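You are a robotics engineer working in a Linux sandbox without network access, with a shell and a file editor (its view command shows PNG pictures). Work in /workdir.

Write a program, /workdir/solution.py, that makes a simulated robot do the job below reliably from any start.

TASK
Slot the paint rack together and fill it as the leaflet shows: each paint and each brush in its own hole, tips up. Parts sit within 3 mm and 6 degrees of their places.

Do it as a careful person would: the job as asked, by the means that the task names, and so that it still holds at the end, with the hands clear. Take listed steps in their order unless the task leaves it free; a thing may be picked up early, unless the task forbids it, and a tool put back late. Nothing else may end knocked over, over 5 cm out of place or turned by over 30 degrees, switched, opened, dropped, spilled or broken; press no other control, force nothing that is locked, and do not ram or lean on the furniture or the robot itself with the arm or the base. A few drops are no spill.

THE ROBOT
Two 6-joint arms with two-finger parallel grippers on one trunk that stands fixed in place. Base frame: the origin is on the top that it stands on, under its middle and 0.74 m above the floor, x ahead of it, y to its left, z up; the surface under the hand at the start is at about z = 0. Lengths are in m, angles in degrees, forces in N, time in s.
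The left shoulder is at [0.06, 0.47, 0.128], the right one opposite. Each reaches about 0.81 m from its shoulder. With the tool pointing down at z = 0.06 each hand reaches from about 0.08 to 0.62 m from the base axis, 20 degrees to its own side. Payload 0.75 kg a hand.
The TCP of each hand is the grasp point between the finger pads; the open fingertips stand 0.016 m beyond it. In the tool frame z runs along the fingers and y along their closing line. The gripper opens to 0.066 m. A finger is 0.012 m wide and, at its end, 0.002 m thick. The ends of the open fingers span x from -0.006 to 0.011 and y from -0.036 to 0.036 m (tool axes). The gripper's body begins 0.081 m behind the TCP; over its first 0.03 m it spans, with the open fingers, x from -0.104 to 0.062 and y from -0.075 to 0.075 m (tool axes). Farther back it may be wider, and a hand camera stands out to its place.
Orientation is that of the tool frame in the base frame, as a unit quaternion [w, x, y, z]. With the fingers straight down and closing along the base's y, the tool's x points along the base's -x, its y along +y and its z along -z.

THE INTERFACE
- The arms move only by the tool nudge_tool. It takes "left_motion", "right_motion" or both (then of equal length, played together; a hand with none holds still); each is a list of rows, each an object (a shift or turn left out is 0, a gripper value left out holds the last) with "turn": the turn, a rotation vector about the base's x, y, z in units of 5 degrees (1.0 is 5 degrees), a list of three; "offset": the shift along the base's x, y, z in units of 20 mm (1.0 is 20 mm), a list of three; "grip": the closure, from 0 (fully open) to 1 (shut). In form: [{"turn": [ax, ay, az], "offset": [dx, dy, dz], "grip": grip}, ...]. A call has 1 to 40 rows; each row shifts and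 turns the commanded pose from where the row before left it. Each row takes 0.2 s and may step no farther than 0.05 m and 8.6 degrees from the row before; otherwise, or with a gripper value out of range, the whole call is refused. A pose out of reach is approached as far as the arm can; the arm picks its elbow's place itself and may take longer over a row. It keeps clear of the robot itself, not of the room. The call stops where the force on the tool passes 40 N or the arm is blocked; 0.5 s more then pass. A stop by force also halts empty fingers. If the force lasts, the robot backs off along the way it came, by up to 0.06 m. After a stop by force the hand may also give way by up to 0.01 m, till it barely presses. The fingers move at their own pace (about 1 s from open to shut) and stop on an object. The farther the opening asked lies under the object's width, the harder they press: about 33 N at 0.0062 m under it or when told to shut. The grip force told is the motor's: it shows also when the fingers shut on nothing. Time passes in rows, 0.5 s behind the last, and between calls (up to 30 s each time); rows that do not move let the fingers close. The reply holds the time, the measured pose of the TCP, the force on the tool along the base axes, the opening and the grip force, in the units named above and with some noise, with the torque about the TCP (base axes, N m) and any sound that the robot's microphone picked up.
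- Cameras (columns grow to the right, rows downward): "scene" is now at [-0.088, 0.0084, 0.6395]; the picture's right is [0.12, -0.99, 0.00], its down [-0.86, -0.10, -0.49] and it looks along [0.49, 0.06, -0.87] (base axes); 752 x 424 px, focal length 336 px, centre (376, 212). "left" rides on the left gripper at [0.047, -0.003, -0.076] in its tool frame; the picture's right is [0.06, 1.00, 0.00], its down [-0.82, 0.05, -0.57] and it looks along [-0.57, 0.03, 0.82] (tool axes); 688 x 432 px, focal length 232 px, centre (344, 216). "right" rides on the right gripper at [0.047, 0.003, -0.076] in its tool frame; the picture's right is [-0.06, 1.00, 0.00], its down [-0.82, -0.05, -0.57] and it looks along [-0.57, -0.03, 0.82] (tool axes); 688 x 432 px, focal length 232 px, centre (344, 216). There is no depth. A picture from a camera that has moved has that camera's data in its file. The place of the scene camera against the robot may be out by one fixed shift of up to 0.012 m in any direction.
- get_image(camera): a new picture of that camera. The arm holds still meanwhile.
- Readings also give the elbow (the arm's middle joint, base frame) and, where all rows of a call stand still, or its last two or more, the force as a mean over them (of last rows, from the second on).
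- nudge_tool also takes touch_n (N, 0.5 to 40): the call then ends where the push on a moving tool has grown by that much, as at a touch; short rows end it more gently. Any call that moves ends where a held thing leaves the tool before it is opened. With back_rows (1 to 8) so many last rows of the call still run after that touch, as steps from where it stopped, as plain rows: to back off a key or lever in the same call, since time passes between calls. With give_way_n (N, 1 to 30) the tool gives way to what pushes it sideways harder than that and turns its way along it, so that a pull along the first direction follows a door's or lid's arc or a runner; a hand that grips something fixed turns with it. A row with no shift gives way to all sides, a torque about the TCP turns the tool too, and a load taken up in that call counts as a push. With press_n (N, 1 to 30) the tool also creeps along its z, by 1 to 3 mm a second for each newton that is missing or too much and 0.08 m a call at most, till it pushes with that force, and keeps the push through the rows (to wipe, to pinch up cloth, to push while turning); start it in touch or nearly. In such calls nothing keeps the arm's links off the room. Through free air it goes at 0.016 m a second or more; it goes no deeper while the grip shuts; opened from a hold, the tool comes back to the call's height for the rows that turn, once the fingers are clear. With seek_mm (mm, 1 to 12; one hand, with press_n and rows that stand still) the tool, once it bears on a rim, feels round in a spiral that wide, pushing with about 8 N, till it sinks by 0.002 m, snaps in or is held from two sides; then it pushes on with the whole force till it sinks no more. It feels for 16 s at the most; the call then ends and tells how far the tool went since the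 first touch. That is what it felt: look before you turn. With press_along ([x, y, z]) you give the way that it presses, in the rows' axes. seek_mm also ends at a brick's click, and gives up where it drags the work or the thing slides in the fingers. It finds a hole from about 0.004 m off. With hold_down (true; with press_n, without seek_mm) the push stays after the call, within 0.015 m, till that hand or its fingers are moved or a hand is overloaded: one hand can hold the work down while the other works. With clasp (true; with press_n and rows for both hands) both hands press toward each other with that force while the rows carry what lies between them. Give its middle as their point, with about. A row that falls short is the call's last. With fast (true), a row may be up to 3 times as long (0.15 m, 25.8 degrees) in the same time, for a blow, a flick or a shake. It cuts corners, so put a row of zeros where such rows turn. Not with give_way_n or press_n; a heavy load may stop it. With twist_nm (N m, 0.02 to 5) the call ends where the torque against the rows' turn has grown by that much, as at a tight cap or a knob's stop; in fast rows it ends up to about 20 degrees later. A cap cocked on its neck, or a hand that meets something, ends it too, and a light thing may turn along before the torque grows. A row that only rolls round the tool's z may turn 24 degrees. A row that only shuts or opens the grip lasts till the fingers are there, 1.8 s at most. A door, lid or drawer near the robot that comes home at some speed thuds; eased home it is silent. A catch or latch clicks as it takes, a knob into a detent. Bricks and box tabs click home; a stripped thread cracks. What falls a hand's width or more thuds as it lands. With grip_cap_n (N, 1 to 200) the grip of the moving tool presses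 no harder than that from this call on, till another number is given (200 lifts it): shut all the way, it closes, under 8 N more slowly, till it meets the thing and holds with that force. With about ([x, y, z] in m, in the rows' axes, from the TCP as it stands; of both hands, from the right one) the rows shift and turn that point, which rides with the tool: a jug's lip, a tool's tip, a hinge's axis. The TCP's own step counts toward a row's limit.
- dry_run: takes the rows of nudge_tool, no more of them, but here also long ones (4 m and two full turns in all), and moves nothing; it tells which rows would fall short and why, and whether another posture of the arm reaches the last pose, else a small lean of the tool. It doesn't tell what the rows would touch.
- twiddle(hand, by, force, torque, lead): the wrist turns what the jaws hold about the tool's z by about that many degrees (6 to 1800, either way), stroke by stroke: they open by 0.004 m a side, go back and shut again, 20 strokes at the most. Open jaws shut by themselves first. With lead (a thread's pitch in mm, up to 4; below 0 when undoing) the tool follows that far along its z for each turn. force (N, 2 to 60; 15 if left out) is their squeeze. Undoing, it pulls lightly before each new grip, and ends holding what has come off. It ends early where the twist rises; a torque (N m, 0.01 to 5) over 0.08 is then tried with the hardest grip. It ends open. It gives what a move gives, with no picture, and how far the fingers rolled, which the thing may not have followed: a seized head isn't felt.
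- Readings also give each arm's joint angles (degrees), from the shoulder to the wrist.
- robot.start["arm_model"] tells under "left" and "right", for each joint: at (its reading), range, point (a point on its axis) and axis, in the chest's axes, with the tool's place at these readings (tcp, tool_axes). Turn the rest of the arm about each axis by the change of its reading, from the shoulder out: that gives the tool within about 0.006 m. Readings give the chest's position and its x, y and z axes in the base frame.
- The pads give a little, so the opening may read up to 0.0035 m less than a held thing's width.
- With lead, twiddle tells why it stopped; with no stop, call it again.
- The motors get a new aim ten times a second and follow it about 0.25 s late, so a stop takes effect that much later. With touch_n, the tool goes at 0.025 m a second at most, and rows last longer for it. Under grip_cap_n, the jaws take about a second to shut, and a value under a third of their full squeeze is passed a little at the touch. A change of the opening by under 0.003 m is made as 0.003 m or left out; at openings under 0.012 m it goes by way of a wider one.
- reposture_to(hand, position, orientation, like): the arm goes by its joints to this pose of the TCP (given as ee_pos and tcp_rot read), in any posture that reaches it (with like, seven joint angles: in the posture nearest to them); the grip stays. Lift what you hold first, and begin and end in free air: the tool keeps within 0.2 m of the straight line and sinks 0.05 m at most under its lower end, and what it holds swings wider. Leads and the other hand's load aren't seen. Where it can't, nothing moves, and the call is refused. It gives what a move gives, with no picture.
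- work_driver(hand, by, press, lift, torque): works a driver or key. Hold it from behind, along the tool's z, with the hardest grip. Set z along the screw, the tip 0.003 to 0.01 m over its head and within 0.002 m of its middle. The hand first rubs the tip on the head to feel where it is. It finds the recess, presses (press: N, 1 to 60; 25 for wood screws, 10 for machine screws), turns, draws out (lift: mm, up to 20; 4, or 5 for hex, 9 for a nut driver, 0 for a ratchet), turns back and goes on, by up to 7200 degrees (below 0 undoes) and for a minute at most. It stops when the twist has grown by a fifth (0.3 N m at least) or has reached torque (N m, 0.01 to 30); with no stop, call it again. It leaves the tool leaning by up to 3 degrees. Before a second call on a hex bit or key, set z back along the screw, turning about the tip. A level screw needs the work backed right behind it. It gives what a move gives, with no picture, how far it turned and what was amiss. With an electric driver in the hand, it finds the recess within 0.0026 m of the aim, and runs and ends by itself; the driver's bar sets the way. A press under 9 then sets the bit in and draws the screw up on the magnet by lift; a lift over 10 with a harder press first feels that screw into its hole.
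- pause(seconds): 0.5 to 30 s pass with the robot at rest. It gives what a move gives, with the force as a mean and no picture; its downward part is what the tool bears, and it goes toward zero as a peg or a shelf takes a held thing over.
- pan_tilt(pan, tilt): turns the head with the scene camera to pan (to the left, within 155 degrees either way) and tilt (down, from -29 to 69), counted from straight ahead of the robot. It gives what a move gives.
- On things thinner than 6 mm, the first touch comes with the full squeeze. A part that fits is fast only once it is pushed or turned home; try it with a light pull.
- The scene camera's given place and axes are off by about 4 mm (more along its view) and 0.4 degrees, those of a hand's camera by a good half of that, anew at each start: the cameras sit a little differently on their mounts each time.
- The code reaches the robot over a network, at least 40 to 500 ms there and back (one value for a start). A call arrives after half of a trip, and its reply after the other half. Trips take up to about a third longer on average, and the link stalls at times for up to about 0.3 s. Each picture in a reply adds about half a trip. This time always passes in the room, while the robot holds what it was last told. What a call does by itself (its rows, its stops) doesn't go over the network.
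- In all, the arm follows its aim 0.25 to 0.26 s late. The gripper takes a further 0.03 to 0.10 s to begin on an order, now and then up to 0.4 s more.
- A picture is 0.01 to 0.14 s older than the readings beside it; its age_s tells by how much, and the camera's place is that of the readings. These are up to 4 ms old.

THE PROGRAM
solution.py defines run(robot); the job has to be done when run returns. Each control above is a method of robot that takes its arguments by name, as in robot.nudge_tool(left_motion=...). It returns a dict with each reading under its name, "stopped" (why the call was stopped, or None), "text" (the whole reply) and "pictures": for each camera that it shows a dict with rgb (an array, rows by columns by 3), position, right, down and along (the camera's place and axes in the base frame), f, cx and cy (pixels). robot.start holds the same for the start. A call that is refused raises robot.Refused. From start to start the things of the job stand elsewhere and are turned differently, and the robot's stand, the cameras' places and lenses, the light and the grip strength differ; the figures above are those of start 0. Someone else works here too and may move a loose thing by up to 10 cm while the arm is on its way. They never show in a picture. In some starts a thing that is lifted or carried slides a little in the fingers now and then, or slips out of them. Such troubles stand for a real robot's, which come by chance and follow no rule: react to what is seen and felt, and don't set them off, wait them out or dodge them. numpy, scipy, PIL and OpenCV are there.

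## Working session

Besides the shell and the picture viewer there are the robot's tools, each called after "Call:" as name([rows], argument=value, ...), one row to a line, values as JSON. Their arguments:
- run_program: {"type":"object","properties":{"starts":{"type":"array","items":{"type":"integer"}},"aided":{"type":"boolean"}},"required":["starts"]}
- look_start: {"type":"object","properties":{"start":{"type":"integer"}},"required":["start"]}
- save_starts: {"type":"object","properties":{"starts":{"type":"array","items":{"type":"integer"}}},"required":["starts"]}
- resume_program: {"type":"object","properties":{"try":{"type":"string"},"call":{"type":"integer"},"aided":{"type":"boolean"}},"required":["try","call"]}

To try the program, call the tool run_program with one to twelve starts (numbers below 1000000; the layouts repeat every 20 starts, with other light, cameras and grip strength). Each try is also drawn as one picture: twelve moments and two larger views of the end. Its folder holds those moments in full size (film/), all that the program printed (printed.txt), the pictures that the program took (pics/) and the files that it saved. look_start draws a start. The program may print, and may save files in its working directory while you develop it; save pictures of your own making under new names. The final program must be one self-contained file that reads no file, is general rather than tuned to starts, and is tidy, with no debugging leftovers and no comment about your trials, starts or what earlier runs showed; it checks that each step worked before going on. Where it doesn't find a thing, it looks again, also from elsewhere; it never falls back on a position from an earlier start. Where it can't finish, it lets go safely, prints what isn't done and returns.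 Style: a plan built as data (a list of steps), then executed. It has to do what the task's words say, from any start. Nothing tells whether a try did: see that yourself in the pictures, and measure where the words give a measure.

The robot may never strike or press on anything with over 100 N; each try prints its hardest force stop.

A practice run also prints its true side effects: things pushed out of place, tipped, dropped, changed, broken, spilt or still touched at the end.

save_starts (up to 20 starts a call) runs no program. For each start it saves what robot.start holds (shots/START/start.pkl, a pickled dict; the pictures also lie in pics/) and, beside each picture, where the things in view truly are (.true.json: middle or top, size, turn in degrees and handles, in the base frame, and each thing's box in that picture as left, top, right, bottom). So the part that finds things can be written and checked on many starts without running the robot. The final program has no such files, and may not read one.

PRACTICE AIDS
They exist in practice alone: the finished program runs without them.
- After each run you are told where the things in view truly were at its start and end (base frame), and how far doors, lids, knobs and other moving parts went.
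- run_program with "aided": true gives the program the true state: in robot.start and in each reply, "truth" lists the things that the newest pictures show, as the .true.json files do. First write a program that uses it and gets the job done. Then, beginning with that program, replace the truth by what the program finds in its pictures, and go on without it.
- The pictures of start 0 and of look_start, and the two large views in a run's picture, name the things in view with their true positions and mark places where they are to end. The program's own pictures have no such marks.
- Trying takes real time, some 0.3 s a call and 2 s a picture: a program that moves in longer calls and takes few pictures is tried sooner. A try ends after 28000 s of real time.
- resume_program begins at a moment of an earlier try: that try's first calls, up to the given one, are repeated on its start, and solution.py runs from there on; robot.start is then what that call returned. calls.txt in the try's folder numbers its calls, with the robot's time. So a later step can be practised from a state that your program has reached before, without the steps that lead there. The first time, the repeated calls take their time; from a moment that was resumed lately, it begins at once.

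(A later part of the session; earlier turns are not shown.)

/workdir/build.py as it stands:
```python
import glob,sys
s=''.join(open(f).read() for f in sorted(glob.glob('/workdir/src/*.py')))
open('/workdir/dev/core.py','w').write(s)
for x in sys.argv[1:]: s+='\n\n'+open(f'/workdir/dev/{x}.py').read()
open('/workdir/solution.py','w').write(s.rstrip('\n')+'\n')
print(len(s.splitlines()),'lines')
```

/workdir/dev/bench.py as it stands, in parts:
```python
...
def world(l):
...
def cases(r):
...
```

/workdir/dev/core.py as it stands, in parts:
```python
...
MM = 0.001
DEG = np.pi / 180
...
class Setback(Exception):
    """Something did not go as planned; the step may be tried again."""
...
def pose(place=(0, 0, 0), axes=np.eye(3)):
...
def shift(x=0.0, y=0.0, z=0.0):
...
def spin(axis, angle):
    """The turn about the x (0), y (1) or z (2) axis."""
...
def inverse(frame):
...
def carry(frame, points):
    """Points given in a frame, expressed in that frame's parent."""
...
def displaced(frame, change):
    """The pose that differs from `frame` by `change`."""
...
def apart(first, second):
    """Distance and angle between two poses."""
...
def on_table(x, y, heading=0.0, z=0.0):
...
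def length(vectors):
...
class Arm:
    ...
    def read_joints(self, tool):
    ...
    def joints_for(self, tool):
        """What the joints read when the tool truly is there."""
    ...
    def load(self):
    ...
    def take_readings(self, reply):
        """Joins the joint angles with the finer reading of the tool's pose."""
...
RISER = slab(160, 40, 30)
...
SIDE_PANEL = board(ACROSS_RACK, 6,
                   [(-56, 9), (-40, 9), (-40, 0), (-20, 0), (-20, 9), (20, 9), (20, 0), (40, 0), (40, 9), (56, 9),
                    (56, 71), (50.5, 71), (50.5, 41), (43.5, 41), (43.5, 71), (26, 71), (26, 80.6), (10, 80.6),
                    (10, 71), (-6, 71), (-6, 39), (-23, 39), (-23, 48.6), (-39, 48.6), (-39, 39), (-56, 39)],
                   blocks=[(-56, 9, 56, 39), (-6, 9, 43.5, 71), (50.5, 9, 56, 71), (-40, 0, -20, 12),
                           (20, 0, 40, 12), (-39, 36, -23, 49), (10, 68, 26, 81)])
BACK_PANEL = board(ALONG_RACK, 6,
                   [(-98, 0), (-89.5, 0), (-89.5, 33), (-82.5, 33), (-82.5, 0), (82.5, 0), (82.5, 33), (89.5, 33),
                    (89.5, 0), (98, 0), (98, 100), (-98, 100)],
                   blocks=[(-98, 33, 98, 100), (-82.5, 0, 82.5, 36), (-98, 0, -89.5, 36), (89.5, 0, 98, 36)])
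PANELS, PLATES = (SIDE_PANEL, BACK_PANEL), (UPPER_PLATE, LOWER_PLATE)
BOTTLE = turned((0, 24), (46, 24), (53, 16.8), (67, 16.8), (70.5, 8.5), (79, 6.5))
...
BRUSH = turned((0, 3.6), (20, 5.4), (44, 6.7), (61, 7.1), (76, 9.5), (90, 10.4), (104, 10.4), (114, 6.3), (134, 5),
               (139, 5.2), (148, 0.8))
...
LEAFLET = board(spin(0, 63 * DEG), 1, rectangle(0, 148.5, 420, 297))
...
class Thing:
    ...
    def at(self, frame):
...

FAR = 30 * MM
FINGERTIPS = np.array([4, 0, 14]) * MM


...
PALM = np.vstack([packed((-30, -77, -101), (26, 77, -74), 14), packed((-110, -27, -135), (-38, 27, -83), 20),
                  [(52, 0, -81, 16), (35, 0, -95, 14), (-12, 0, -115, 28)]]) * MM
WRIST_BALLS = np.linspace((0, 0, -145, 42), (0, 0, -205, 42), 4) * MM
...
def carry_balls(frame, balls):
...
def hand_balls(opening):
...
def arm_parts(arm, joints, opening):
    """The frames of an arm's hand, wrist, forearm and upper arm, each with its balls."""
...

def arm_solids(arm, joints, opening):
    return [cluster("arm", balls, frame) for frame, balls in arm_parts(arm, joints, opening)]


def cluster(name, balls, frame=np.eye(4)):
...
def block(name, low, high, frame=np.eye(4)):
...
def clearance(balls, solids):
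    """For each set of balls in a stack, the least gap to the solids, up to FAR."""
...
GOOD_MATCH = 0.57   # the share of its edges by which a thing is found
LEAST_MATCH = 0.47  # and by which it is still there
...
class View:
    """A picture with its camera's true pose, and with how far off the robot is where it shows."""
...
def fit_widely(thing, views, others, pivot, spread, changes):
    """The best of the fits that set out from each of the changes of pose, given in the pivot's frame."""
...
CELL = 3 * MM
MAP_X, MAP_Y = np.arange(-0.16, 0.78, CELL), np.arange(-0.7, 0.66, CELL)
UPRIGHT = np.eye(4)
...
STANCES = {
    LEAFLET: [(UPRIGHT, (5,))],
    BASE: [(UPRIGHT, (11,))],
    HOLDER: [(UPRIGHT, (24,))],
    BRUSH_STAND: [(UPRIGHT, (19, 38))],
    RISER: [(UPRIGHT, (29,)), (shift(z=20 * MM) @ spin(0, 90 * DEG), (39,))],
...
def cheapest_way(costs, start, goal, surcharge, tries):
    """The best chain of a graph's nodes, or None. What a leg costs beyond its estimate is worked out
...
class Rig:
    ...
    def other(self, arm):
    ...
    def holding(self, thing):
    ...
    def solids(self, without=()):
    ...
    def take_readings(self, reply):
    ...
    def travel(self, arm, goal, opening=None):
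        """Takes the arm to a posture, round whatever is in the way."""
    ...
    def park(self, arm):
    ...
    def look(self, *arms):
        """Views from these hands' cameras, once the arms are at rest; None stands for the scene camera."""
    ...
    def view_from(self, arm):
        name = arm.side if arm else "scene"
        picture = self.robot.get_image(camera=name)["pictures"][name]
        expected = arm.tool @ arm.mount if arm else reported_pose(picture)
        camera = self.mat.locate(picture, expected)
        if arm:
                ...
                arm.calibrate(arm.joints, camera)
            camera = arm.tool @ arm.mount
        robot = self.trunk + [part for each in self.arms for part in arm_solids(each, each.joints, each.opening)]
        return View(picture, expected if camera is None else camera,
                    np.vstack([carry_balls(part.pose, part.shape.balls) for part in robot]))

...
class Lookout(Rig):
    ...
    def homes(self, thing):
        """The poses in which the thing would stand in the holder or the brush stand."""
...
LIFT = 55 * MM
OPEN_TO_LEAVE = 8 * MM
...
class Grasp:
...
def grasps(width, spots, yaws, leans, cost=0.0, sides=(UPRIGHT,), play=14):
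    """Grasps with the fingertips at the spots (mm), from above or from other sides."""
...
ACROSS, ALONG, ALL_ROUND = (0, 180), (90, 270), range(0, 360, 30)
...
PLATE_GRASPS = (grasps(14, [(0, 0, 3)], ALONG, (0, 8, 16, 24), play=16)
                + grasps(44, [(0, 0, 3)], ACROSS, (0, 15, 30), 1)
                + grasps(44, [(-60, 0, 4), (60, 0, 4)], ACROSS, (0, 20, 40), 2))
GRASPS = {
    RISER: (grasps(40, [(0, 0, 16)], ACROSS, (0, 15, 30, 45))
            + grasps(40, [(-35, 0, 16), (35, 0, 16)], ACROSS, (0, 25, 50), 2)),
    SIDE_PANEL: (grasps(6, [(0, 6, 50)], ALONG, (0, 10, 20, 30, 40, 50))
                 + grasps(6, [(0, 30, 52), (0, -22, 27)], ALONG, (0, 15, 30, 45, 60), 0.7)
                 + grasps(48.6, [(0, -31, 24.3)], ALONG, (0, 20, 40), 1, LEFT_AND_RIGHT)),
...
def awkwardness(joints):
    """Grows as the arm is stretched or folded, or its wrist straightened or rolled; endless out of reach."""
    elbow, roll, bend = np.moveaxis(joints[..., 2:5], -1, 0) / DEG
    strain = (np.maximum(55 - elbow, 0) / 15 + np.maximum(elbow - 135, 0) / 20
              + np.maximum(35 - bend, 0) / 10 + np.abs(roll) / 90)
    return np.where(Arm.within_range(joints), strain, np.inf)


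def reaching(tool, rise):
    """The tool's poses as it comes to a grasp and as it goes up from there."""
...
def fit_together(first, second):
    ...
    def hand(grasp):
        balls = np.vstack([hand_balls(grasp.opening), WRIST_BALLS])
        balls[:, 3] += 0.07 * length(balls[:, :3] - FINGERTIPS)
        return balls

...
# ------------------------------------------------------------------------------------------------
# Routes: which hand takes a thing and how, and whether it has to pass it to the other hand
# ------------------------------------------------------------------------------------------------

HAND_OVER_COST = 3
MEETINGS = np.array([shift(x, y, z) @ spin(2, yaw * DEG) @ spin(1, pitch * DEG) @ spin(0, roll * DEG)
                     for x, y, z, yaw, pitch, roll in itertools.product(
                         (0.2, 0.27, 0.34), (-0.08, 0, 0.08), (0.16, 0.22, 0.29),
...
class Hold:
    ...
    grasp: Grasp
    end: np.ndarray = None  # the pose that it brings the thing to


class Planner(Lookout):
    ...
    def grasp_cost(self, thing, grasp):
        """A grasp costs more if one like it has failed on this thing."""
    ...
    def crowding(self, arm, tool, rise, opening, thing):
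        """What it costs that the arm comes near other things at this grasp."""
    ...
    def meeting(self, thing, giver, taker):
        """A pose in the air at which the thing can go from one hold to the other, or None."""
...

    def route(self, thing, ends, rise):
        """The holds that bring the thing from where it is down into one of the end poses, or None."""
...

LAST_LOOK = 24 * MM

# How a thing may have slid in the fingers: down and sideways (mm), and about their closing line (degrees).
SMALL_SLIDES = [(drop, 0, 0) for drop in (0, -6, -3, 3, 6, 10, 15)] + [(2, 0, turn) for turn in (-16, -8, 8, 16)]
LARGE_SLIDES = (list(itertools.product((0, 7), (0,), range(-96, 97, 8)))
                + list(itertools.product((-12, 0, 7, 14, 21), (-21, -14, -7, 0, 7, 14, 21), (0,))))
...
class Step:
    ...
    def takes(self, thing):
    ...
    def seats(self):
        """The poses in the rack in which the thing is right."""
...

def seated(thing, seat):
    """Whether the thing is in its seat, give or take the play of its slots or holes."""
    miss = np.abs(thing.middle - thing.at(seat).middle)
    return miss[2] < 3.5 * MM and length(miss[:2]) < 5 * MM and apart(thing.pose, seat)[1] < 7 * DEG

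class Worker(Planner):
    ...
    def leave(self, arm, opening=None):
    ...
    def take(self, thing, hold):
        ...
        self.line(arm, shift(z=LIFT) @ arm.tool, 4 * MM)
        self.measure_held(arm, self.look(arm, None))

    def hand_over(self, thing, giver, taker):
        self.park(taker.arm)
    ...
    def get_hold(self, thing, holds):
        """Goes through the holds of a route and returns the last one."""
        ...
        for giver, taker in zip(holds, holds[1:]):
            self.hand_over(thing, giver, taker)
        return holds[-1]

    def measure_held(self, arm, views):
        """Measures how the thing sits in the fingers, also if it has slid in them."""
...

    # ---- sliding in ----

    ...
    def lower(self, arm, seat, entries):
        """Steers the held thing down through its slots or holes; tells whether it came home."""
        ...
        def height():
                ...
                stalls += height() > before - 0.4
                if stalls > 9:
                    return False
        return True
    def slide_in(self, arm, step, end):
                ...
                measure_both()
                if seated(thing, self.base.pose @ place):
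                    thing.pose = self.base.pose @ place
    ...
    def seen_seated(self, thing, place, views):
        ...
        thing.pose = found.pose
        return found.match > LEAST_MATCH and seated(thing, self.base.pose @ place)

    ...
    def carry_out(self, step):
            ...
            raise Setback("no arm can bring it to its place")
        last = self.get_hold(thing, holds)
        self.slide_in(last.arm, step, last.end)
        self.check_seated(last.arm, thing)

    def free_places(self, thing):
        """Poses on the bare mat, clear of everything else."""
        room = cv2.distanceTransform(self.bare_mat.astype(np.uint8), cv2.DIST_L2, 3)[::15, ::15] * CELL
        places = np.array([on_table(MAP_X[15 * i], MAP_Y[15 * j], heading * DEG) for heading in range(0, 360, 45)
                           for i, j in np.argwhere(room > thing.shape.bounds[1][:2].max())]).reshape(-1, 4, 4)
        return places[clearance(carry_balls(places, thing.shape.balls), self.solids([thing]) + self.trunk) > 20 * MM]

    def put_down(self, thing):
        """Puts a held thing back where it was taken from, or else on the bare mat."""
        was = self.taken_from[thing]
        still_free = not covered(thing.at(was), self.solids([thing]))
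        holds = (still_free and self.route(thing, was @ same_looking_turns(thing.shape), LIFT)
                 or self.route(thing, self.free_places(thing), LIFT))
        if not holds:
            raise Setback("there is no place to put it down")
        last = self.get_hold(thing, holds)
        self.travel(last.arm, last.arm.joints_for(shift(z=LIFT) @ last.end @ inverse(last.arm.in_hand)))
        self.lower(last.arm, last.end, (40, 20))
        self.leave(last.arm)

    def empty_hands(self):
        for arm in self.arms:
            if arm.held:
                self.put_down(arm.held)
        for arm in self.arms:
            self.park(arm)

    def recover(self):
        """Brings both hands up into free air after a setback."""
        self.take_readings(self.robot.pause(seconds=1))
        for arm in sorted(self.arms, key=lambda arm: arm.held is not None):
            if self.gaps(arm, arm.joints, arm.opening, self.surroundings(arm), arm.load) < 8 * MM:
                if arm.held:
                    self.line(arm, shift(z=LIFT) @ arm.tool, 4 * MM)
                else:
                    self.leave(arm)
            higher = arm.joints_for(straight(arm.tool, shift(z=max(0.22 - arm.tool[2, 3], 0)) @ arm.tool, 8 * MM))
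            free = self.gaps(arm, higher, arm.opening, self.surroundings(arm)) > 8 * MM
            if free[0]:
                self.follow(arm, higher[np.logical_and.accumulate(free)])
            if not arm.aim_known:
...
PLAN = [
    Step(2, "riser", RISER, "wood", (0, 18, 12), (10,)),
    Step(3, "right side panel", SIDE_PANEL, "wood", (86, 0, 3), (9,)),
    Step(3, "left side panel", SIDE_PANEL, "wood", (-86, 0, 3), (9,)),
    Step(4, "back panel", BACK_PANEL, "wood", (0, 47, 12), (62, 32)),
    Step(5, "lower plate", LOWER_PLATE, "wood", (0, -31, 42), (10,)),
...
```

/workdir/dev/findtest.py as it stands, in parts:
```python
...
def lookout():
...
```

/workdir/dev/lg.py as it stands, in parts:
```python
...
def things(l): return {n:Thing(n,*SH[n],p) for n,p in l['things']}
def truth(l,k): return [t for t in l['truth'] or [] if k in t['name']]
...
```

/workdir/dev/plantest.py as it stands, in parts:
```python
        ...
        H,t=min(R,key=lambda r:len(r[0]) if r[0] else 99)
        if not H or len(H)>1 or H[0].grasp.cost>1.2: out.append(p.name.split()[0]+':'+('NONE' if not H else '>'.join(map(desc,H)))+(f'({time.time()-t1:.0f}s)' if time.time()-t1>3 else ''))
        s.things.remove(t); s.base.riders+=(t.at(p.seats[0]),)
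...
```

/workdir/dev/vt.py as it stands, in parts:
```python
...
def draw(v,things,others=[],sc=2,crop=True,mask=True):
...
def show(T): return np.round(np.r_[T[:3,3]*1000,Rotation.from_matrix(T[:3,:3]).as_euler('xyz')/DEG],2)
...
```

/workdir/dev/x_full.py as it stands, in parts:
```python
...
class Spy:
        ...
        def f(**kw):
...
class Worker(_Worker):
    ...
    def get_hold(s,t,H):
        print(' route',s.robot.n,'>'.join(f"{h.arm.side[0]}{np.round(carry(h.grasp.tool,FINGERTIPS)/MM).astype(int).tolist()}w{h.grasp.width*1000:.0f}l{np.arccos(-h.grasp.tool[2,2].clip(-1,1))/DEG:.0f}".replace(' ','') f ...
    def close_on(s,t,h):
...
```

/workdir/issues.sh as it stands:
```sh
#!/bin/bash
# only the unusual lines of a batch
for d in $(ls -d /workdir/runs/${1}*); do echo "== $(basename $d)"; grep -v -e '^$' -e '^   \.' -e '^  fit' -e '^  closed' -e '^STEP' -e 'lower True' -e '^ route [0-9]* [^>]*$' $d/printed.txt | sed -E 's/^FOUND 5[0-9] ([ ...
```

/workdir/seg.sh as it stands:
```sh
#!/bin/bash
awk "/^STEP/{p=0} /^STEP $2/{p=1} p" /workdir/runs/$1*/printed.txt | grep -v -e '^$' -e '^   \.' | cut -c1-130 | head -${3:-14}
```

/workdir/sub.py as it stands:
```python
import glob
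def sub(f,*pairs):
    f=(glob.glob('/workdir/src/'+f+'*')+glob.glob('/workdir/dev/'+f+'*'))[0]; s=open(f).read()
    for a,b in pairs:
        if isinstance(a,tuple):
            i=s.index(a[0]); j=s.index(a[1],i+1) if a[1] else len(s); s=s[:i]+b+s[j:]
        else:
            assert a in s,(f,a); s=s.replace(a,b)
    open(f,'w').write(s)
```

```bash
cd /workdir && python3 - <<'E'
from sub import sub
sub('30',("((4, 1), (22, -1))","((7.2, 1), (23.6, -1))"))
E
python3 build.py x_full; cat > dev/heldbench.py <<'E'
import sys; sys.path.insert(0,'/workdir')
from dev.bench import *
def one(r):
    cv2.setNumThreads(1); L=log(r); R=[]; C=cases(r); inh=None
    for k,(kind,name,ids,d,m,e) in enumerate(C):
        if kind!='fitw': continue
        l=L[min(ids)]; D=world(l); t=D.get(name)
        if t is None: continue
        if C[k-1][:2]==('fit',name):
            a=int(l['cam']=='right'); inh=inverse(l['tools'][a])@t.pose; stage='lift'; cur=name
        elif inh is None or cur!=name or apart(l['tools'][a]@inh,t.pose)[0]>.02: continue
        else: stage='seat' if min(abs(t.pose[2,3]*1000-p.place[2]) for p in PLAN if p.name==name)<9 else 'over'
        V=[load(L[i]) for i in ids]; t.pose=l['tools'][a]@inh
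        arm=types.SimpleNamespace(held=t,tool=l['tools'][a],in_hand=inh); s=types.SimpleNamespace(solids=lambda w: solids(D,t)); F=[]
        import core; o=core.fit_widely; core.fit_widely=lambda *x: F.append(o(*x)) or F[-1]
        try: Worker.measure_held(s,arm,V)
        except Setback: pass
        core.fit_widely=o; f=F[-1]
        if stage=='over': inh=arm.in_hand
        T=[x for i in ids for x in L[i]['truth'] or []]
        c=[x['centre'] for x in T if ('side' if 'side' in name else name.split()[0]) in x['name']]
        te=min([carry(f.pose,(0,0,.0397) if t.shape is BOTTLE else (0,0,.074) if t.shape is BRUSH else np.mean(t.shape.bounds,0))-x for x in c],key=length,default=np.full(3,np.nan))/MM
        b=[(D['base'].pose[:3,3]-x['centre'])*(1000,1000,0) for x in T if 'base' in x['name']]
        key='side' if 'side' in name else 'plate' if 'plate' in name else 'paint' if 'paint' in name and name[:3] not in('bla','whi') else name
        R.append([(key,stage),f.match,te,b[0] if b else np.full(3,np.nan),(r[-2:],ids),f.edges])
    off=np.nanmedian([x[3] for x in R],0)
    for x in R: x[2]=x[2]-off
    return R
if __name__=='__main__':
    runs=[d[14:] for a in sys.argv[1:] for d in sorted(glob.glob(f'/workdir/runs/{a}*'))]
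    with Pool(2) as p: R=sum(p.map(one,runs,1),[])
    pickle.dump(R,open('/workdir/v/hbench.pkl','wb')); G=collections.defaultdict(list)
    for x in R: G[x[0]].append(x)
    for k,X in sorted(G.items()):
        m=np.array([x[1] for x in X]); e=np.nan_to_num([x[2] for x in X]); h=length(e[:,:2]); z=e[:,2]
        print(f"{k[0]:12} {k[1]}{len(X):3} match {m.min():.2f} {np.median(m):.2f} xy {np.median(h):.1f} {h.max():.1f} z {z.min():.1f} {np.median(z):.1f} {z.max():.1f}",*X[m.argmin()][4],*X[length(e).argmax()][4])
E
export OMP_NUM_THREADS=1; time python3 -W ignore dev/heldbench.py 022
```

```text
1969 lines
back panel   lift  8 match 0.72 0.76 xy 0.9 1.2 z -1.9 -0.5 0.4 37 [82, 83] 26 [72, 73]
back panel   over 17 match 0.73 0.87 xy 0.6 1.5 z -1.4 -0.2 1.5 29 [91, 92] 29 [91, 92]
back panel   seat  8 match 0.77 0.85 xy 0.8 1.8 z -1.9 -0.7 0.7 26 [78, 79] 26 [78, 79]
black paint  lift  6 match 0.77 0.81 xy 0.6 1.3 z 0.1 2.2 4.1 29 [199, 200] 34 [123, 124]
black paint  over 27 match 0.69 0.73 xy 0.4 1.0 z -0.2 0.5 1.4 29 [201, 202] 29 [203, 204]
black paint  seat  8 match 0.61 0.69 xy 0.9 1.4 z -1.7 -0.5 1.4 26 [123, 124] 26 [136, 137]
orange brush lift  6 match 0.80 0.85 xy 0.6 1.0 z -1.6 -0.3 0.5 32 [211, 212] 32 [211, 212]
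orange brush over 13 match 0.76 0.82 xy 0.8 1.7 z -1.9 -0.4 2.4 26 [238, 239] 32 [215, 216]
orange brush seat  7 match 0.76 0.82 xy 1.0 1.7 z -2.4 -0.2 0.6 26 [240, 241] 31 [215, 216]
paint        lift 24 match 0.65 0.79 xy 0.6 1.5 z -1.3 1.3 4.0 34 [211, 212] 34 [166, 167]
paint        over 50 match 0.64 0.76 xy 0.6 1.1 z -0.4 0.4 1.4 29 [216, 217] 33 [228, 229]
paint        seat 25 match 0.59 0.74 xy 0.6 2.5 z -3.8 0.0 1.0 29 [160, 161] 33 [217, 218]
plate        lift 13 match 0.75 0.86 xy 0.6 1.0 z -0.8 -0.2 0.2 31 [83, 84] 29 [121, 122]
plate        over 26 match 0.72 0.92 xy 0.4 0.9 z -0.5 -0.1 0.8 29 [110, 111] 29 [123, 124]
plate        seat 13 match 0.67 0.91 xy 0.5 1.2 z -0.4 0.1 0.5 34 [99, 100] 29 [127, 128]
riser        lift  8 match 0.84 0.97 xy 0.4 1.0 z -1.1 -0.3 0.0 33 [23, 24] 25 [23, 24]
riser        over 17 match 0.53 0.74 xy 0.5 1.0 z -0.6 -0.0 0.4 25 [25, 26] 29 [43, 44]
riser        seat  8 match 0.61 0.79 xy 0.6 0.7 z -0.4 -0.1 0.3 29 [47, 48] 34 [29, 30]
side         lift 16 match 0.50 0.68 xy 0.5 0.8 z -1.5 -0.4 2.4 37 [67, 68] 25 [38, 39]
side         over 34 match 0.50 0.81 xy 0.5 1.5 z -1.2 0.4 2.5 37 [67, 68] 34 [57, 58]
side         seat 15 match 0.70 0.77 xy 0.7 1.2 z -1.3 0.5 1.8 26 [59, 60] 34 [59, 60]
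teal brush   lift  6 match 0.75 0.82 xy 0.8 1.6 z -0.6 -0.4 0.2 32 [229, 230] 31 [224, 225]
teal brush   over 12 match 0.70 0.88 xy 0.6 1.1 z -0.7 -0.0 0.9 29 [261, 262] 34 [258, 259]
teal brush   seat  6 match 0.77 0.87 xy 0.5 1.9 z -1.4 -0.6 -0.2 29 [265, 266] 29 [265, 266]
white paint  lift  6 match 0.79 0.89 xy 0.7 1.1 z 0.5 1.3 2.5 32 [151, 152] 26 [160, 161]
white paint  over 12 match 0.76 0.83 xy 0.5 1.0 z 0.2 0.8 1.0 29 [173, 174] 34 [185, 186]
white paint  seat  6 match 0.77 0.81 xy 0.4 0.7 z 0.3 0.6 1.3 32 [157, 158] 32 [157, 158]
real	0m49.585s
user	1m36.796s
sys	0m0.463s
```

```bash
cd /workdir && ./seg.sh 022_start34 lower 9; ./seg.sh 022_start32 right 6; python3 - <<'E'
from dev.lg import *
L=log('022_start34')
for i in range(78,88): print(i,L[i]['call'],L[i]['cam'],[(x['name'][:5],x['centre'],x.get('yaw'),x.get('tilt')) for x in truth(L[i],'plate')])
M=log('022_start32')
a=cv2.imread(L[81]['file']); b=cv2.imread(L[83]['file'])
D=things(M[37]); 
c=draw(load(M[37]),[D[n] for n in D if 'side' in n],[D['holder']],sc=2,mask=False,crop=False)[:600,300:1100]
cv2.imwrite('v/a.jpg',np.hstack([a[:300,100:600],b[:300,100:600],cv2.resize(c,(400,300),interpolation=3)]))
from dev.findtest import lookout
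s=lookout(); T=pickle.load(open('runs/022_start34/trace.pkl','rb')); r=T[316][3]
for a in s.arms: a.take_readings(r); print(a.joints/DEG,show(a.tool))
A,B=[arm_solids(a,a.joints,a.opening) for a in s.arms]
import core; core.FAR=.2
print(np.array([[clearance(x.balls,[y]) for y in B] for x in A])*1000)
E
```

```text
STEP lower plate 293 524 443
 route 301 r[0,0,3]w14l0
  fit lower plate [81] [ 0.2 -0.2  0.1 -0.   0.  -0. ] 0.99 274
  fit lower plate [82] [-0.2  0.2  0.2 -0.   0.1  0.1] 0.98 225
  closed 307 4 [ 0.4  0.9 -0.3  0.   0.1 -0.6] 0.0126
  fitw lower plate [83, 84] [ 0.2  0.7 -0.3  0.2  0.2  0.7] 0.83 477 err [-3.9  2.1 -0.2]
  !! 317 ['stopped in row 34 (left hand): the arm was blocked (arm near the other arm); the commanded pose is now the measured one
lower plate: the left arm stopped: stopped in row 34 (left hand): the arm was blocked (arm near the other arm); the commanded pose
STEP lower plate 321 583 486
STEP right side panel 101 184 194
 route 109 r[0,30,52]w6l45
  fit right side panel [36] [-0.1 -0.5 -0.   0.2  0.2 -0.1] 0.76 92
  fit right side panel [37] [-0.3  0.5 -0.  -0.2  0.3 -0.1] 0.75 63
  closed 115 13 [ -7.5   3.9 -50.7   1.2  -1.2  -0.3] 0.0197
right side panel: the fingers did not close on it
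78 299 left [('upper', [0.363, -0.295, 0.016], -94.0, 8), ('lower', [0.281, -0.236, 0.017], 95.0, 0)]
79 300 right [('upper', [0.363, -0.295, 0.016], -94.0, 8), ('lower', [0.281, -0.236, 0.017], 95.0, 0)]
80 301 scene [('upper', [0.363, -0.295, 0.016], -94.0, 8), ('lower', [0.281, -0.236, 0.017], 95.0, 0)]
81 304 right [('upper', [0.391, -0.28, 0.011], -94.0, 24), ('lower', [0.281, -0.236, 0.017], 95.0, 0)]
82 307 right [('upper', [0.391, -0.28, 0.011], -94.0, 24), ('lower', [0.281, -0.236, 0.017], 95.0, 0)]
83 314 right [('upper', [0.391, -0.28, 0.011], -94.0, 24), ('lower', [0.281, -0.234, 0.073], 95.0, 0)]
84 315 scene [('upper', [0.391, -0.28, 0.011], -94.0, 24), ('lower', [0.281, -0.234, 0.073], 95.0, 0)]
85 327 left [('upper', [0.391, -0.28, 0.011], -94.0, 24), ('lower', [0.362, -0.39, 0.301], 85.0, 4)]
86 328 right [('upper', [0.391, -0.28, 0.011], -94.0, 24), ('lower', [0.362, -0.39, 0.301], 85.0, 4)]
87 329 scene [('upper', [0.391, -0.28, 0.011], -94.0, 24), ('lower', [0.362, -0.39, 0.301], 85.0, 4)]
[ 92.3  24.2  43.3 -56.1 102.6  71.2] [203.5   8.  374.9 180.   54.1 177.2]
[63.8 35.8 59.1 -1.6 84.7 56.3] [ 296.3   -2.   111.  -179.4    1.6 -172.3]
[[137.   51.8  43.9 200. ]
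 [200.  166.3 162.4 200. ]
 [200.  200.  200.  200. ]
 [200.  200.  200.  200. ]]
```

View /workdir/v/a.jpg

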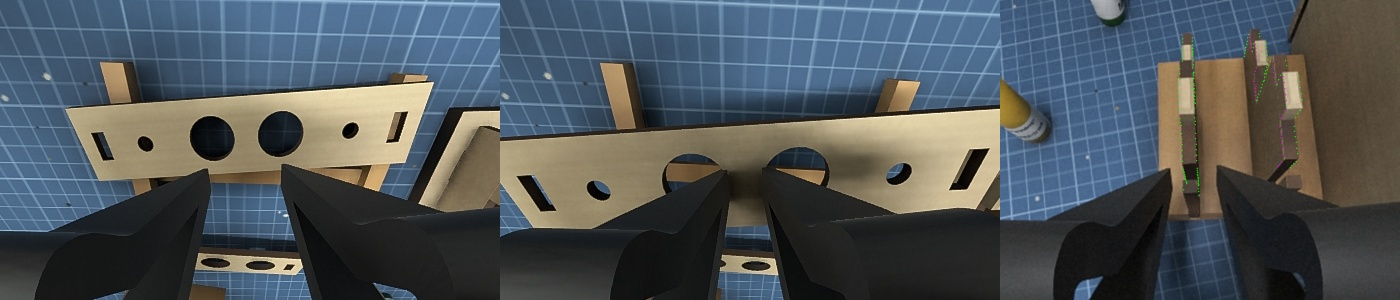

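```bash
cd /workdir && python3 - <<'E'
from dev.findtest import *
s=lookout(); T=pickle.load(open('runs/022_start32/trace.pkl','rb'))
for n,k,kw,r in T[109:127]:
    if k=='nudge_tool': print(n,len(kw['right_motion']),np.array(r['right_ee_pos'])*1000,np.delete(r['right_joint angles'],2),r['right_wrist_force'],r['right_width'])
E
```

```text
110 30 [344.1 157.2 106.7] [ 62.2  44.8  55.6  20.5  36.2 145.9] [-7.2, -14.0, 0.1] 0.0197
113 8 [349.2 177.   82.2] [ 62.7  51.7  47.2  19.   37.5 147.8] [-10.2, -18.2, 0.0] 0.0197
116 4 [348.9 184.9  76.2] [ 63.   54.6  42.8  18.2  39.1 149.4] [-9.1, -19.0, -0.1] 0.0197
117 5 [351.7 194.5  64.7] [ 63.2  59.1  36.2  17.3  41.2 150.7] [-10.5, -20.9, -0.4] 0.0197
118 1 [349.8 195.6  64.5] [ 63.4  59.1  36.2  17.3  41.2 150.6] [-0.7, 0.2, -2.8] 0.0197
119 1 [350.6 194.8  65.8] [ 63.2  59.   36.1  17.6  41.4 150.4] [1.4, 3.4, -4.4] 0.0197
120 1 [351.1 194.3  63.9] [ 63.2  59.   36.4  17.8  41.2 150. ] [4.7, 10.0, -1.7] 0.0197
121 1 [350.5 193.   58.9] [ 63.2  59.   37.2  18.   40.8 149.9] [13.7, 26.4, -2.7] 0.0197
122 1 [351.2 193.8  62.9] [ 63.2  58.8  37.2  17.9  40.6 149.8] [4.0, 6.9, -5.3] 0.0197
123 1 [351.6 196.3  69.8] [ 63.2  58.7  36.4  18.2  40.6 149.3] [-0.5, -0.4, -5.2] 0.0197
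124 1 [351.3 195.3  69.9] [ 63.1  58.7  36.3  18.2  41.1 149.2] [-9.6, -17.8, -0.4] 0.0197
125 1 [350.6 193.2  63.1] [ 63.1  58.7  37.1  18.2  41.1 149.4] [4.0, 8.2, 0.3] 0.0197
126 1 [351.2 192.4  63.9] [ 63.   58.7  37.   18.4  41.5 149.3] [-6.9, -11.7, -0.3] 0.0197
127 1 [351.3 192.4  64. ] [ 63.   58.7  36.9  18.4  41.5 149.3] [-5.4, -11.1, 0.2] 0.0197
```

```bash
cd /workdir && python3 - <<'E'
import pickle,glob,numpy as np
out=[]
for f in sorted(glob.glob('runs/0[12]*/trace.pkl')):
    T=pickle.load(open(f,'rb')); m={}
    for n,k,kw,r in T:
        if k=='nudge_tool':
            s=list(kw)[0].split('_')[0]; q=r[s+'_joint angles']
            if q[3]<42: m.setdefault((s,n//25),[]).append((q[3],q[1],n))
    for k,x in m.items(): out.append((*min(x),len(x),f[5:16]))
for o in sorted(out)[:22]: print(*o,end=' | ')
E
```

```text
23.1 57.1 134 14 022_start26 | 23.7 57.9 364 3 022_start33 | 24.2 62.1 121 1 019_start20 | 24.3 59.6 137 6 022_start34 | 25.8 56.4 163 11 022_start26 | 27.6 47.6 131 4 022_start32 | 29.3 40.6 321 1 022_start34 | 29.9 59.4 126 9 019_start20 | 30.4 47.3 409 1 019_start23 | 30.7 49.0 699 1 022_start31 | 31.1 50.4 760 1 022_start34 | 31.6 54.6 177 14 019_start23 | 32.1 53.6 167 1 019_start24 | 32.3 50.1 347 2 022_start31 | 32.5 39.0 863 1 022_start32 | 32.9 39.3 651 1 022_start34 | 32.9 46.5 406 1 022_start31 | 33.0 46.7 380 2 022_start31 | 33.1 50.9 78 1 022_start33 | 33.7 47.9 407 5 022_start26 | 33.7 54.0 172 1 019_start23 | 34.1 51.4 194 2 022_start29 | 
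```

```bash
cd /workdir && cat > dev/aims.py <<'E'
from dev.findtest import *
def aims(run,side,a,b):
    s=lookout(); arm=s.arms[side=='right']; T=pickle.load(open(glob.glob(f'/workdir/runs/{run}*/trace.pkl')[0],'rb')); P=None
    for n,k,kw,r in T[:b]:
        if k=='reposture_to' and kw['hand']==side:
            w,*v=kw['orientation']; P=pose(kw['position'],Rotation.from_quat([*v,w]).as_matrix())
        if k=='nudge_tool' and side+'_motion' in kw:
            for row in kw[side+'_motion']: P=displaced(P,np.r_[np.array(row['offset'])*.02,np.array(row['turn'])*5*DEG])
            q=np.delete(r[side+'_joint angles'],2)
            if n>=a: print(n,len(kw[side+'_motion']),q,arm.read_joints(P)/DEG-q)
E
python3 -c "
from dev.aims import *
aims('022_start32','right',113,127)"
```

```text
113 8 [ 62.7  51.7  47.2  19.   37.5 147.8] [ 0.2 -0.7 -0.5  0.  -0.1  0.2]
116 4 [ 63.   54.6  42.8  18.2  39.1 149.4] [ 0.2 -0.6 -0.6 -0.1 -0.1  0.1]
117 5 [ 63.2  59.1  36.2  17.3  41.2 150.7] [ 0.3 -1.1  0.  -0.2 -0.5  0.2]
118 1 [ 63.4  59.1  36.2  17.3  41.2 150.6] [ 0.2 -2.1 -0.5 -0.  -0.   0.1]
119 1 [ 63.2  59.   36.1  17.6  41.4 150.4] [-0.1 -2.2 -0.4 -0.3 -0.2  0.2]
120 1 [ 63.2  59.   36.4  17.8  41.2 150. ] [-0.1 -1.3 -1.2 -0.2  0.2  0.4]
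121 1 [ 63.2  59.   37.2  18.   40.8 149.9] [ 0.  -2.1 -1.2 -0.2  0.4  0.1]
122 1 [ 63.2  58.8  37.2  17.9  40.6 149.8] [ 0.1 -2.2 -1.6  0.1  0.2  0.1]
123 1 [ 63.2  58.7  36.4  18.2  40.6 149.3] [ 0.2 -2.3 -0.8 -0.3 -0.   0.5]
124 1 [ 63.1  58.7  36.3  18.2  41.1 149.2] [-0.  -1.3  0.3 -0.  -0.5  0.1]
125 1 [ 63.1  58.7  37.1  18.2  41.1 149.4] [ 0.1 -1.3 -0.3  0.   0.   0.3]
126 1 [ 63.   58.7  37.   18.4  41.5 149.3] [ 0.  -1.2 -0.4 -0.2 -0.4  0.1]
127 1 [ 63.   58.7  36.9  18.4  41.5 149.3] [ 0.  -1.2 -0.3 -0.2 -0.4  0.1]
```

```bash
cd /workdir
python3 - <<'E'
import json,numpy as np
for n in range(20):
    T={}
    for c in ['scene','left','right']:
        for t in json.load(open(f'/workdir/shots/{n}/pics/000_{c}.true.json'))['things']: T[(t['name'],tuple(t['centre']))]=t
    T=list(T.values()); g=lambda k:[t for t in T if k in t['name']]
    f=lambda k:' '.join(f"{k[0].upper()}{t['centre'][0]*100:.0f},{t['centre'][1]*100:.0f}/{t['yaw']:.0f}"+('^' if k in('upper','lower') and t['centre'][2]>.005 else '') for t in g(k)[:1])
    P=np.array([t['centre'] for t in g('paint')])
    print(n,*map(f,['base','riser','notched','upper','lower','teal']),'lying',(P[:,2]<.03).sum())
E
```

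```text
0 B27,-2/-87 R2,-14/64 N36,22/-76 U43,-13/84 L36,-34/53^ T51,-29/-113 lying 0
1 B17,3/-73 R21,-28/174 N46,29/-115 U37,-26/80^ L62,-36/-108 T51,-26/-103 lying 0
2 B21,2/-64 R4,-18/19 N38,28/-88 U37,-23/89^ L21,-29/-69^ T45,-25/-109 lying 0
3 B26,-2/-93 R14,-26/22 N43,26/-105 U39,-28/-102^ L28,-32/79^ T51,-29/-98 lying 0
4 B30,-2/-90 R16,-22/21 N42,21/-101 U40,-9/-93 L28,-39/-15^ T50,-27/-93 lying 0
5 B38,5/87 R23,-31/107 N49,27/-89 U39,-27/93^ L31,-27/-91^ T51,-22/-83 lying 0
6 B38,3/-87 R13,-11/-109 N48,24/-86 U43,-21/-58^ L33,-25/122^ T59,-22/-64 lying 0
7 B35,-1/-86 R21,-26/-94 N39,21/-90 U38,-26/-94^ L6,-21/76 T52,-30/-99 lying 0
8 B28,-2/-11 R7,-30/40 N36,27/-90 U30,-25/-101^ L21,-23/81^ T41,-24/-72 lying 1
9 B33,3/105 R-1,-12/-33 N37,27/-89 U21,-25/-93^ L13,-25/-93^ T40,-28/-104 lying 0
10 B30,-2/-86 R4,-20/54 N43,22/-97 U43,-13/-74 L27,-28/-116^ T46,-34/-100 lying 0
11 B26,5/83 R22,-29/93 N39,27/-85 U37,-25/-87^ L29,-25/-87^ T52,-21/-102 lying 0
12 B30,-2/-90 R20,-25/-88 N44,22/-100 U31,-32/-74^ L9,-26/-80 T47,-33/-79 lying 0
13 B31,3/-86 R14,-15/-66 N46,27/-83 U46,4/109 L32,-27/45^ T55,-21/-104 lying 0
14 B32,-0/-88 R14,-11/-37 N42,29/-116 U36,-30/-94^ L28,-24/95^ T46,-28/-101 lying 0
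15 B23,-1/136 R21,-34/85 N44,23/-76 U36,-47/-11 L31,-24/-97^ T47,-29/-87 lying 0
16 B35,-4/31 R22,-27/-82 N44,20/-84 U36,-33/82^ L6,-18/-91 T44,-34/-86 lying 0
17 B35,2/-90 R17,-24/-125 N40,26/-89 U49,-3/-92 L36,-26/-87^ T55,-26/-59 lying 0
18 B36,-0/-94 R5,-21/69 N43,27/-65 U26,-34/-108^ L23,-24/-113^ T44,-32/-90 lying 0
19 B33,-2/-67 R6,-18/-34 N41,22/-90 U31,-29/-75^ L23,-31/-75^ T52,-30/-84 lying 0
```

```bash
cd /workdir && python3 - <<'E'
from sub import sub
sub('80',("""    strain = (np.maximum(55 - elbow, 0) / 15 + np.maximum(elbow - 135, 0) / 20
""","""    strain = (np.maximum(55 - elbow, 0) / 15 + np.maximum(44 - elbow, 0) / 2 + np.maximum(elbow - 135, 0) / 20
"""),
("balls = np.vstack([hand_balls(grasp.opening), WRIST_BALLS])","balls = np.vstack([hand_balls(grasp.opening), WRIST_BALLS + (0, 0, 0, ARM_GUARD / 2)])"),
("""                + grasps(44, [(0, 0, 3)], ACROSS, (0, 15, 30), 1)
                + grasps(44, [(-60, 0, 4), (60, 0, 4)], ACROSS, (0, 20, 40), 2))""",
"""                + grasps(44, [(0, 0, 3)], ACROSS, (0, 10, 20, 30, 45), 1)
                + grasps(44, [(-30, 0, 3.5), (30, 0, 3.5)], ACROSS, (0, 10, 20, 30, 45), 2)
                + grasps(44, [(-60, 0, 3.5), (60, 0, 3.5)], ACROSS, (0, 20, 40), 4))"""))
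sub('40',("""def arm_solids(arm, joints, opening):
    return [cluster("arm", balls, frame) for frame, balls in arm_parts(arm, joints, opening)]
""","""def arm_solids(arm, joints, opening, guard=ARM_GUARD):
    return [cluster("arm", balls + (0, 0, 0, margin), frame)
            for (frame, balls), margin in zip(arm_parts(arm, joints, opening), (0, guard, guard, guard))]
"""),("FAR = 30 * MM\n","FAR = 30 * MM\nARM_GUARD = 35 * MM  # the robot stops an arm that comes about this near to the other one's links\n"))
sub('70',("arm_solids(each, each.joints, each.opening)]","arm_solids(each, each.joints, each.opening, 0)]"),
("""        return View(picture, expected if camera is None else camera,
                    np.vstack([carry_balls(part.pose, part.shape.balls) for part in robot]))""",
"""        return View(picture, expected if camera is None else camera, np.vstack([part.balls for part in robot]))"""))
sub('85',
("# Routes: which hand takes a thing and how, and whether it has to pass it to the other hand","# Routes: which hand takes a thing and how, and whether it has to pass it on or put it down on the way"),
("    end: np.ndarray = None  # the pose that it brings the thing to\n","    end: np.ndarray = None  # the pose that it brings the thing to\n    in_the_air: bool = False\n"),
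(("    def route(self, thing, ends, rise):",None),'''    def free_places(self, thing):
        """Upright poses for the thing on the bare mat, clear of everything else; the handiest first."""
        places = np.array([on_table(x, y, heading * DEG) for x, y, heading in itertools.product(
            np.arange(0, 0.46, 0.045), np.arange(-0.36, 0.37, 0.045), range(0, 360, 45))])
        places = places[np.argsort(length(places[:, :2, 3] - (0.2, 0)), kind="stable")]
        balls = carry_balls(places, thing.shape.balls)
        cells = ((balls[..., :2] - (MAP_X[0], MAP_Y[0])) / CELL).astype(int)
        room = cv2.distanceTransform(self.bare_mat.astype(np.uint8), cv2.DIST_L2, 3) * CELL
        bare = (room[cells[..., 0], cells[..., 1]] > balls[..., 3] + 8 * MM).all(1)
        return places[bare][clearance(balls[bare], self.solids([thing]) + self.trunk) > 25 * MM][:160]

    def route(self, thing, ends, rise):
        """The holds that bring the thing from where it is down into one of the end poses, or None."""
        holds = self.route_by((), thing, ends, rise)
        if holds is None and thing.shape in STANDS_ALONE:
            holds = self.route_by(self.free_places(thing), thing, ends, rise)
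        return holds

    def route_by(self, places, thing, ends, rise):
        """The best route that changes holds at these places or, given none, in the air."""
        holder = self.holding(thing)
        holds = [Hold(arm, grasp) for arm in self.arms for grasp in GRASPS[thing.shape]
                 if clearance(carry_balls(grasp.tool, PALM), [thing.at(UPRIGHT)]) > 4 * MM]
        if holder:
            holds.append(Hold(holder, Grasp(inverse(holder.in_hand), holder.opening, holder.opening + OPEN_TO_LEAVE)))
        tools, signs = np.array([hold.grasp.tool for hold in holds]), np.array([hold.arm.sign for hold in holds])
        own_costs = np.array([self.grasp_cost(thing, hold.grasp) for hold in holds])
        start, goal, known, reached = len(holds), len(holds) + 1, {}, {}
        resting = dict(enumerate(places, goal + 1)) | {start: thing.pose}

        def strain(frames, height):
            costs = np.zeros((len(holds), len(frames)))
            for arm in self.arms:
                own = signs == arm.sign
                costs[own] = awkwardness(arm.joints_for(reaching(frames @ tools[own, None], height))).mean(-1)
            return costs

        def best_end(index):
            hold, least = holds[index], np.inf
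            for cost, end in sorted(zip(ending[index], ends), key=lambda option: option[0]):
                if cost < least:
                    tool = end @ hold.grasp.tool
                    key = (hold.arm.side, *np.round(tool[:3].ravel(), 3))
                    if key not in known:
                        known[key] = self.crowding(hold.arm, tool, rise, hold.grasp.width + OPEN_TO_LEAVE, thing)
                    if cost + known[key] < least:
                        least, reached[index, goal] = cost + known[key], end
            return least

        def surcharge(first, second):
            if second == goal:
                return best_end(first) - ending[first].min()
            if first == start and holder:
                return 0
            if max(first, second) in resting:
                hold = holds[min(first, second)]
                place = reached[first, second] = resting[max(first, second)]
                return self.crowding(hold.arm, place @ hold.grasp.tool, LIFT, hold.grasp.opening, thing)
            reached[first, second] = self.meeting(thing, holds[first], holds[second])
            return np.inf if reached[first, second] is None else 0

        ending, likeness = strain(ends, rise), tools[:, :3, 2] @ tools[:, :3, 2].T
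        costs = np.full((goal + 1 + len(places),) * 2, np.inf)
        costs[:start, goal] = ending.min(1) + own_costs / 4
        if holder:
            costs[start, start - 1] = 1
        else:
            costs[start, :start] = strain(thing.pose[None], LIFT)[:, 0] / 2 + own_costs
        if len(places):
            costs[:start, goal + 1:] = strain(places, LIFT) + own_costs[:, None] + 1
            costs[goal + 1:, :start] = costs[:start, goal + 1:].T
        else:
            costs[:start, :start] = np.where((signs[:, None] != signs) & (likeness < 0.8),
                                             HAND_OVER_COST + 2 * np.maximum(likeness, 0) + own_costs, np.inf)
        way = cheapest_way(costs, start, goal, surcharge, 3000)
        return way and [Hold(holds[i].arm, holds[i].grasp, reached[i, j], j < start)
                        for i, j in zip(way[1:], way[2:]) if i < start]


'''),
("HAND_OVER_COST = 3\n","HAND_OVER_COST = 3\nSTANDS_ALONE = (RISER, *PLATES, BOTTLE)\n"))
sub('90',
(("    def free_places(self, thing):","    def put_down"),""),
("""        last = self.get_hold(thing, holds)
        self.travel(last.arm, last.arm.joints_for(shift(z=LIFT) @ last.end @ inverse(last.arm.in_hand)))
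        self.lower(last.arm, last.end, (40, 20))
        self.leave(last.arm)
""","""        self.set_down(self.get_hold(thing, holds))
"""),
("    def put_down(self, thing):","    def put_back(self, thing):"),("self.put_down(","self.put_back("),
("""            self.hand_over(thing, giver, taker)
        return""","""            if giver.in_the_air:
                self.hand_over(thing, giver, taker)
            else:
                self.set_down(giver)
                self.park(self.other(taker.arm))
                self.take(thing, taker)
        return"""),
("    def hand_over(self","""    def set_down(self, hold):
        arm, thing = hold.arm, hold.arm.held
        self.travel(arm, arm.joints_for(shift(z=LIFT) @ hold.end @ inverse(arm.in_hand)))
        self.lower(arm, hold.end, (40, 20) if self.homes(thing) else (12,))
        thing.pose = hold.end
        self.leave(arm)

    def hand_over(self"""),
("""        self.measure_held(arm, self.look(arm, None))
""","""        views = self.look(arm, None)
        found = self.find_in_hand(arm, views)
        if found.match > GOOD_MATCH and apart(thing.pose, found.pose)[1] > TURNED:
            self.measure_held(arm, views)
"""),
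(("    def measure_held(self, arm, views):","    # ---- sliding in"),'''    def find_in_hand(self, arm, views):
        thing, tips = arm.held, arm.tool @ pose(FINGERTIPS)
        down = -tips[2, :3]
        for slides in (SMALL_SLIDES, SMALL_SLIDES + LARGE_SLIDES):
            found = fit_widely(thing, views, self.solids([thing]), tips, (1.5, 1, 1.5, 1.5, 2.5, 1.5),
                               [pose((drop * down + aside * np.cross(down, Y)) * MM) @ spin(1, turn * DEG)
                                for drop, aside, turn in slides])
            if found.match > GOOD_MATCH:
                break
        return found

    def measure_held(self, arm, views):
        """Measures how the thing sits in the fingers, also if it has slid in them."""
        thing, found = arm.held, self.find_in_hand(arm, views)
        if found.match < LEAST_MATCH:
            raise Setback("it can't be made out in the fingers")
        angle = apart(thing.pose, found.pose)[1]
        thing.pose, arm.in_hand = found.pose, inverse(arm.tool) @ found.pose
        if angle > TURNED:
            raise Setback("it has turned in the fingers")

'''),
("LAST_LOOK = 24 * MM\n","LAST_LOOK = 24 * MM\nTURNED = 10 * DEG  # a thing that has turned this far in the fingers needs a new route\n"),
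("""                if stalls > 9:
                    return False""","""                if stalls > 9:
                    return height() < min(entries[-1] - 3, 8)"""),
("def seated(thing, seat):","def seated(thing, seat, leeway):"),("miss[2] < 3.5 * MM and length(miss[:2]) < 5 * MM and apart(thing.pose, seat)[1] < 7 * DEG","miss[2] < leeway and length(miss[:2]) < 6 * MM and apart(thing.pose, seat)[1] < 7 * DEG"),
("if seated(thing, self.base.pose @ place):","if seated(thing, self.base.pose @ place, 6 * MM):"),
("and seated(thing, self.base.pose @ place)","and seated(thing, self.base.pose @ place, 3.5 * MM)"),
)
sub('heldbench',("F=[]\n","F=[]; s.find_in_hand=lambda *x: Worker.find_in_hand(s,*x)\n"))
sub('x_full',("'>'.join(f\"{h.arm.side[0]}","'>'.join(f\"{'_' if not h.in_the_air and h is not H[-1] else ''}{h.arm.side[0]}"))
E
cat > dev/randplan.py <<'E'
import sys; sys.path.insert(0,'/workdir')
from dev.plantest import *
from multiprocessing import Pool
np.set_printoptions(precision=0)
def bare(s,extra):
    P=np.stack(np.meshgrid(MAP_X,MAP_Y,.008,0,indexing='ij'),-1)[:,:,0]
    s.bare_mat=(clearance(P,s.solids()+s.trunk+extra)>.008)&(P[...,0,0]>-.11)&(P[...,0,1]>-.635)
def layout(n):
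    g=np.random.default_rng(n); U=g.uniform; s=world(n%20)
    if n<20:
        s.leaflet.pose=on_table(max(s.base.pose[0,3]+.16,.47),0,-90*DEG); bare(s,[block('rest',(.25,-.34,0),(.42,-.15,.014))]); return s
    for t in s.things: t.pose=None
    rest=block('rest',(-.065,-.086,0),(.065,.086,.014),shift(U(.26,.4),U(-.27,-.22)))
    def put(t,f,gap=.012,extra=[rest]):
        for k in range(3000):
            T=f(); 
            if clearance(t.at(T).balls,s.solids()+s.trunk+s.walls+extra)>gap and (t.shape is LEAFLET or min(length(T[:2,3]-a.shoulder[:2]) for a in s.arms)<.6): break
        t.pose=T
    bx=U(.25,.38); put(s.leaflet,lambda:on_table(U(.44,.53),U(-.03,.06),U(-92,-88)*DEG),.002)
    put(s.base,lambda:on_table(bx,U(-.03,.04),U(-95,-85)*DEG) if U()<.4 else on_table(U(.15,.4),U(-.07,.07),U(0,7)))
    put(s.holder,lambda:on_table(U(.32,.45),U(.2,.31),U(-118,-62)*DEG),.029); put(s.brush_stand,lambda:on_table(U(.39,.6),U(-.37,-.22),U(-25,32)*DEG))
    k=0
    for t in s.things[4:]:
        if t.shape is BACK_PANEL: t.pose=s.homes(t)[2]
        elif t.shape is SIDE_PANEL: t.pose=s.homes(t)[k]@spin(2,np.pi); k+=1
        elif t.shape is BRUSH: t.pose=s.homes(t)['teal' in t.name]
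    for t in s.things[4:]:
        if t.shape is RISER: put(t,lambda:on_table(U(-.03,.3),U(-.36,-.05),U(0,7)),.003)
        elif t.shape in PLATES:
            if U()<.5: put(t,lambda:rest.pose@on_table(U(-.06,.06),U(-.05,.05),g.normal(90,15)*DEG,.014),.004,[])
            else: put(t,lambda:on_table(U(.03,.62),U(-.48,.06),U(0,7)),.008)
        elif t.shape is BOTTLE: put(t,lambda:on_table(U(0,.56),U(-.12,.42),U(0,7))@STANCES[BOTTLE][int(U()<.06)][0],.015)
    bare(s,[rest]); return s
def one(n):
    s=layout(n); out=[]; t0=time.time()
    if hasattr(s,'hindrances'): out+=prepare(s)
    for p in PLAN:
        t1=time.time()
        R=[(s.route(t,s.base.pose@p.seats,p.rise),t) for t in s.things if p.takes(t)]
        H,t=min(R,key=lambda r:len(r[0]) if r[0] else 99)
        if not H or len(H)>1: out.append(p.name.split()[0]+':'+('NONE'+('(lying)' if t.pose[2,2]<.5 else '') if not H else ''.join('>' if h.in_the_air else '_' for h in H[:-1]))+(f'({time.time()-t1:.0f}s)' if time.time()-t1>5 else ''))
        s.things.remove(t); s.base.riders+=(t.at(p.seats[0]),)
    return f"{n} {' '.join(out)}"+(f" B{show(s.base.pose)[[0,1,5]]}" if 'NONE' in ''.join(out) else '')
if __name__=='__main__':
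    with Pool(2) as p: print(*p.map(one,eval(sys.argv[1]),1),sep=' | ')
E
python3 build.py x_full; export OMP_NUM_THREADS=1; time python3 dev/randplan.py 'range(0,70)'
```

```text
2010 lines
0  | 1  | 2  | 3  | 4  | 5 upper:_ teal:> | 6  | 7 right:> | 8 brown:> | 9 left:> | 10 right:> | 11 teal:NONE B[259.  54.  83.] | 12 right:> | 13 upper:NONE teal:NONE B[313.  27. -86.] | 14  | 15  | 16  | 17 upper:NONE B[346.  25. -90.] | 18  | 19 right:> | 20  | 21  | 22 upper:_ | 23  | 24 riser:NONE yellow:> B[252.  62.  12.] | 25 left:> | 26  | 27  | 28  | 29  | 30  | 31 right:> upper:NONE B[337. -18. -85.] | 32  | 33  | 34 upper:_ | 35  | 36  | 37  | 38  | 39  | 40  | 41  | 42 back:> | 43  | 44  | 45  | 46 right:> | 47  | 48 grey:> | 49 right:> | 50  | 51 upper:_ | 52  | 53  | 54 grey:> | 55 black:> | 56 left:> | 57 left:> | 58 upper:NONE B[282. -20. -90.] | 59  | 60 left:> | 61  | 62 upper:_ | 63 lower:NONE B[276. -10. -91.] | 64 green:> | 65  | 66  | 67  | 68  | 69 
real	0m47.859s
user	1m33.146s
sys	0m1.236s
```

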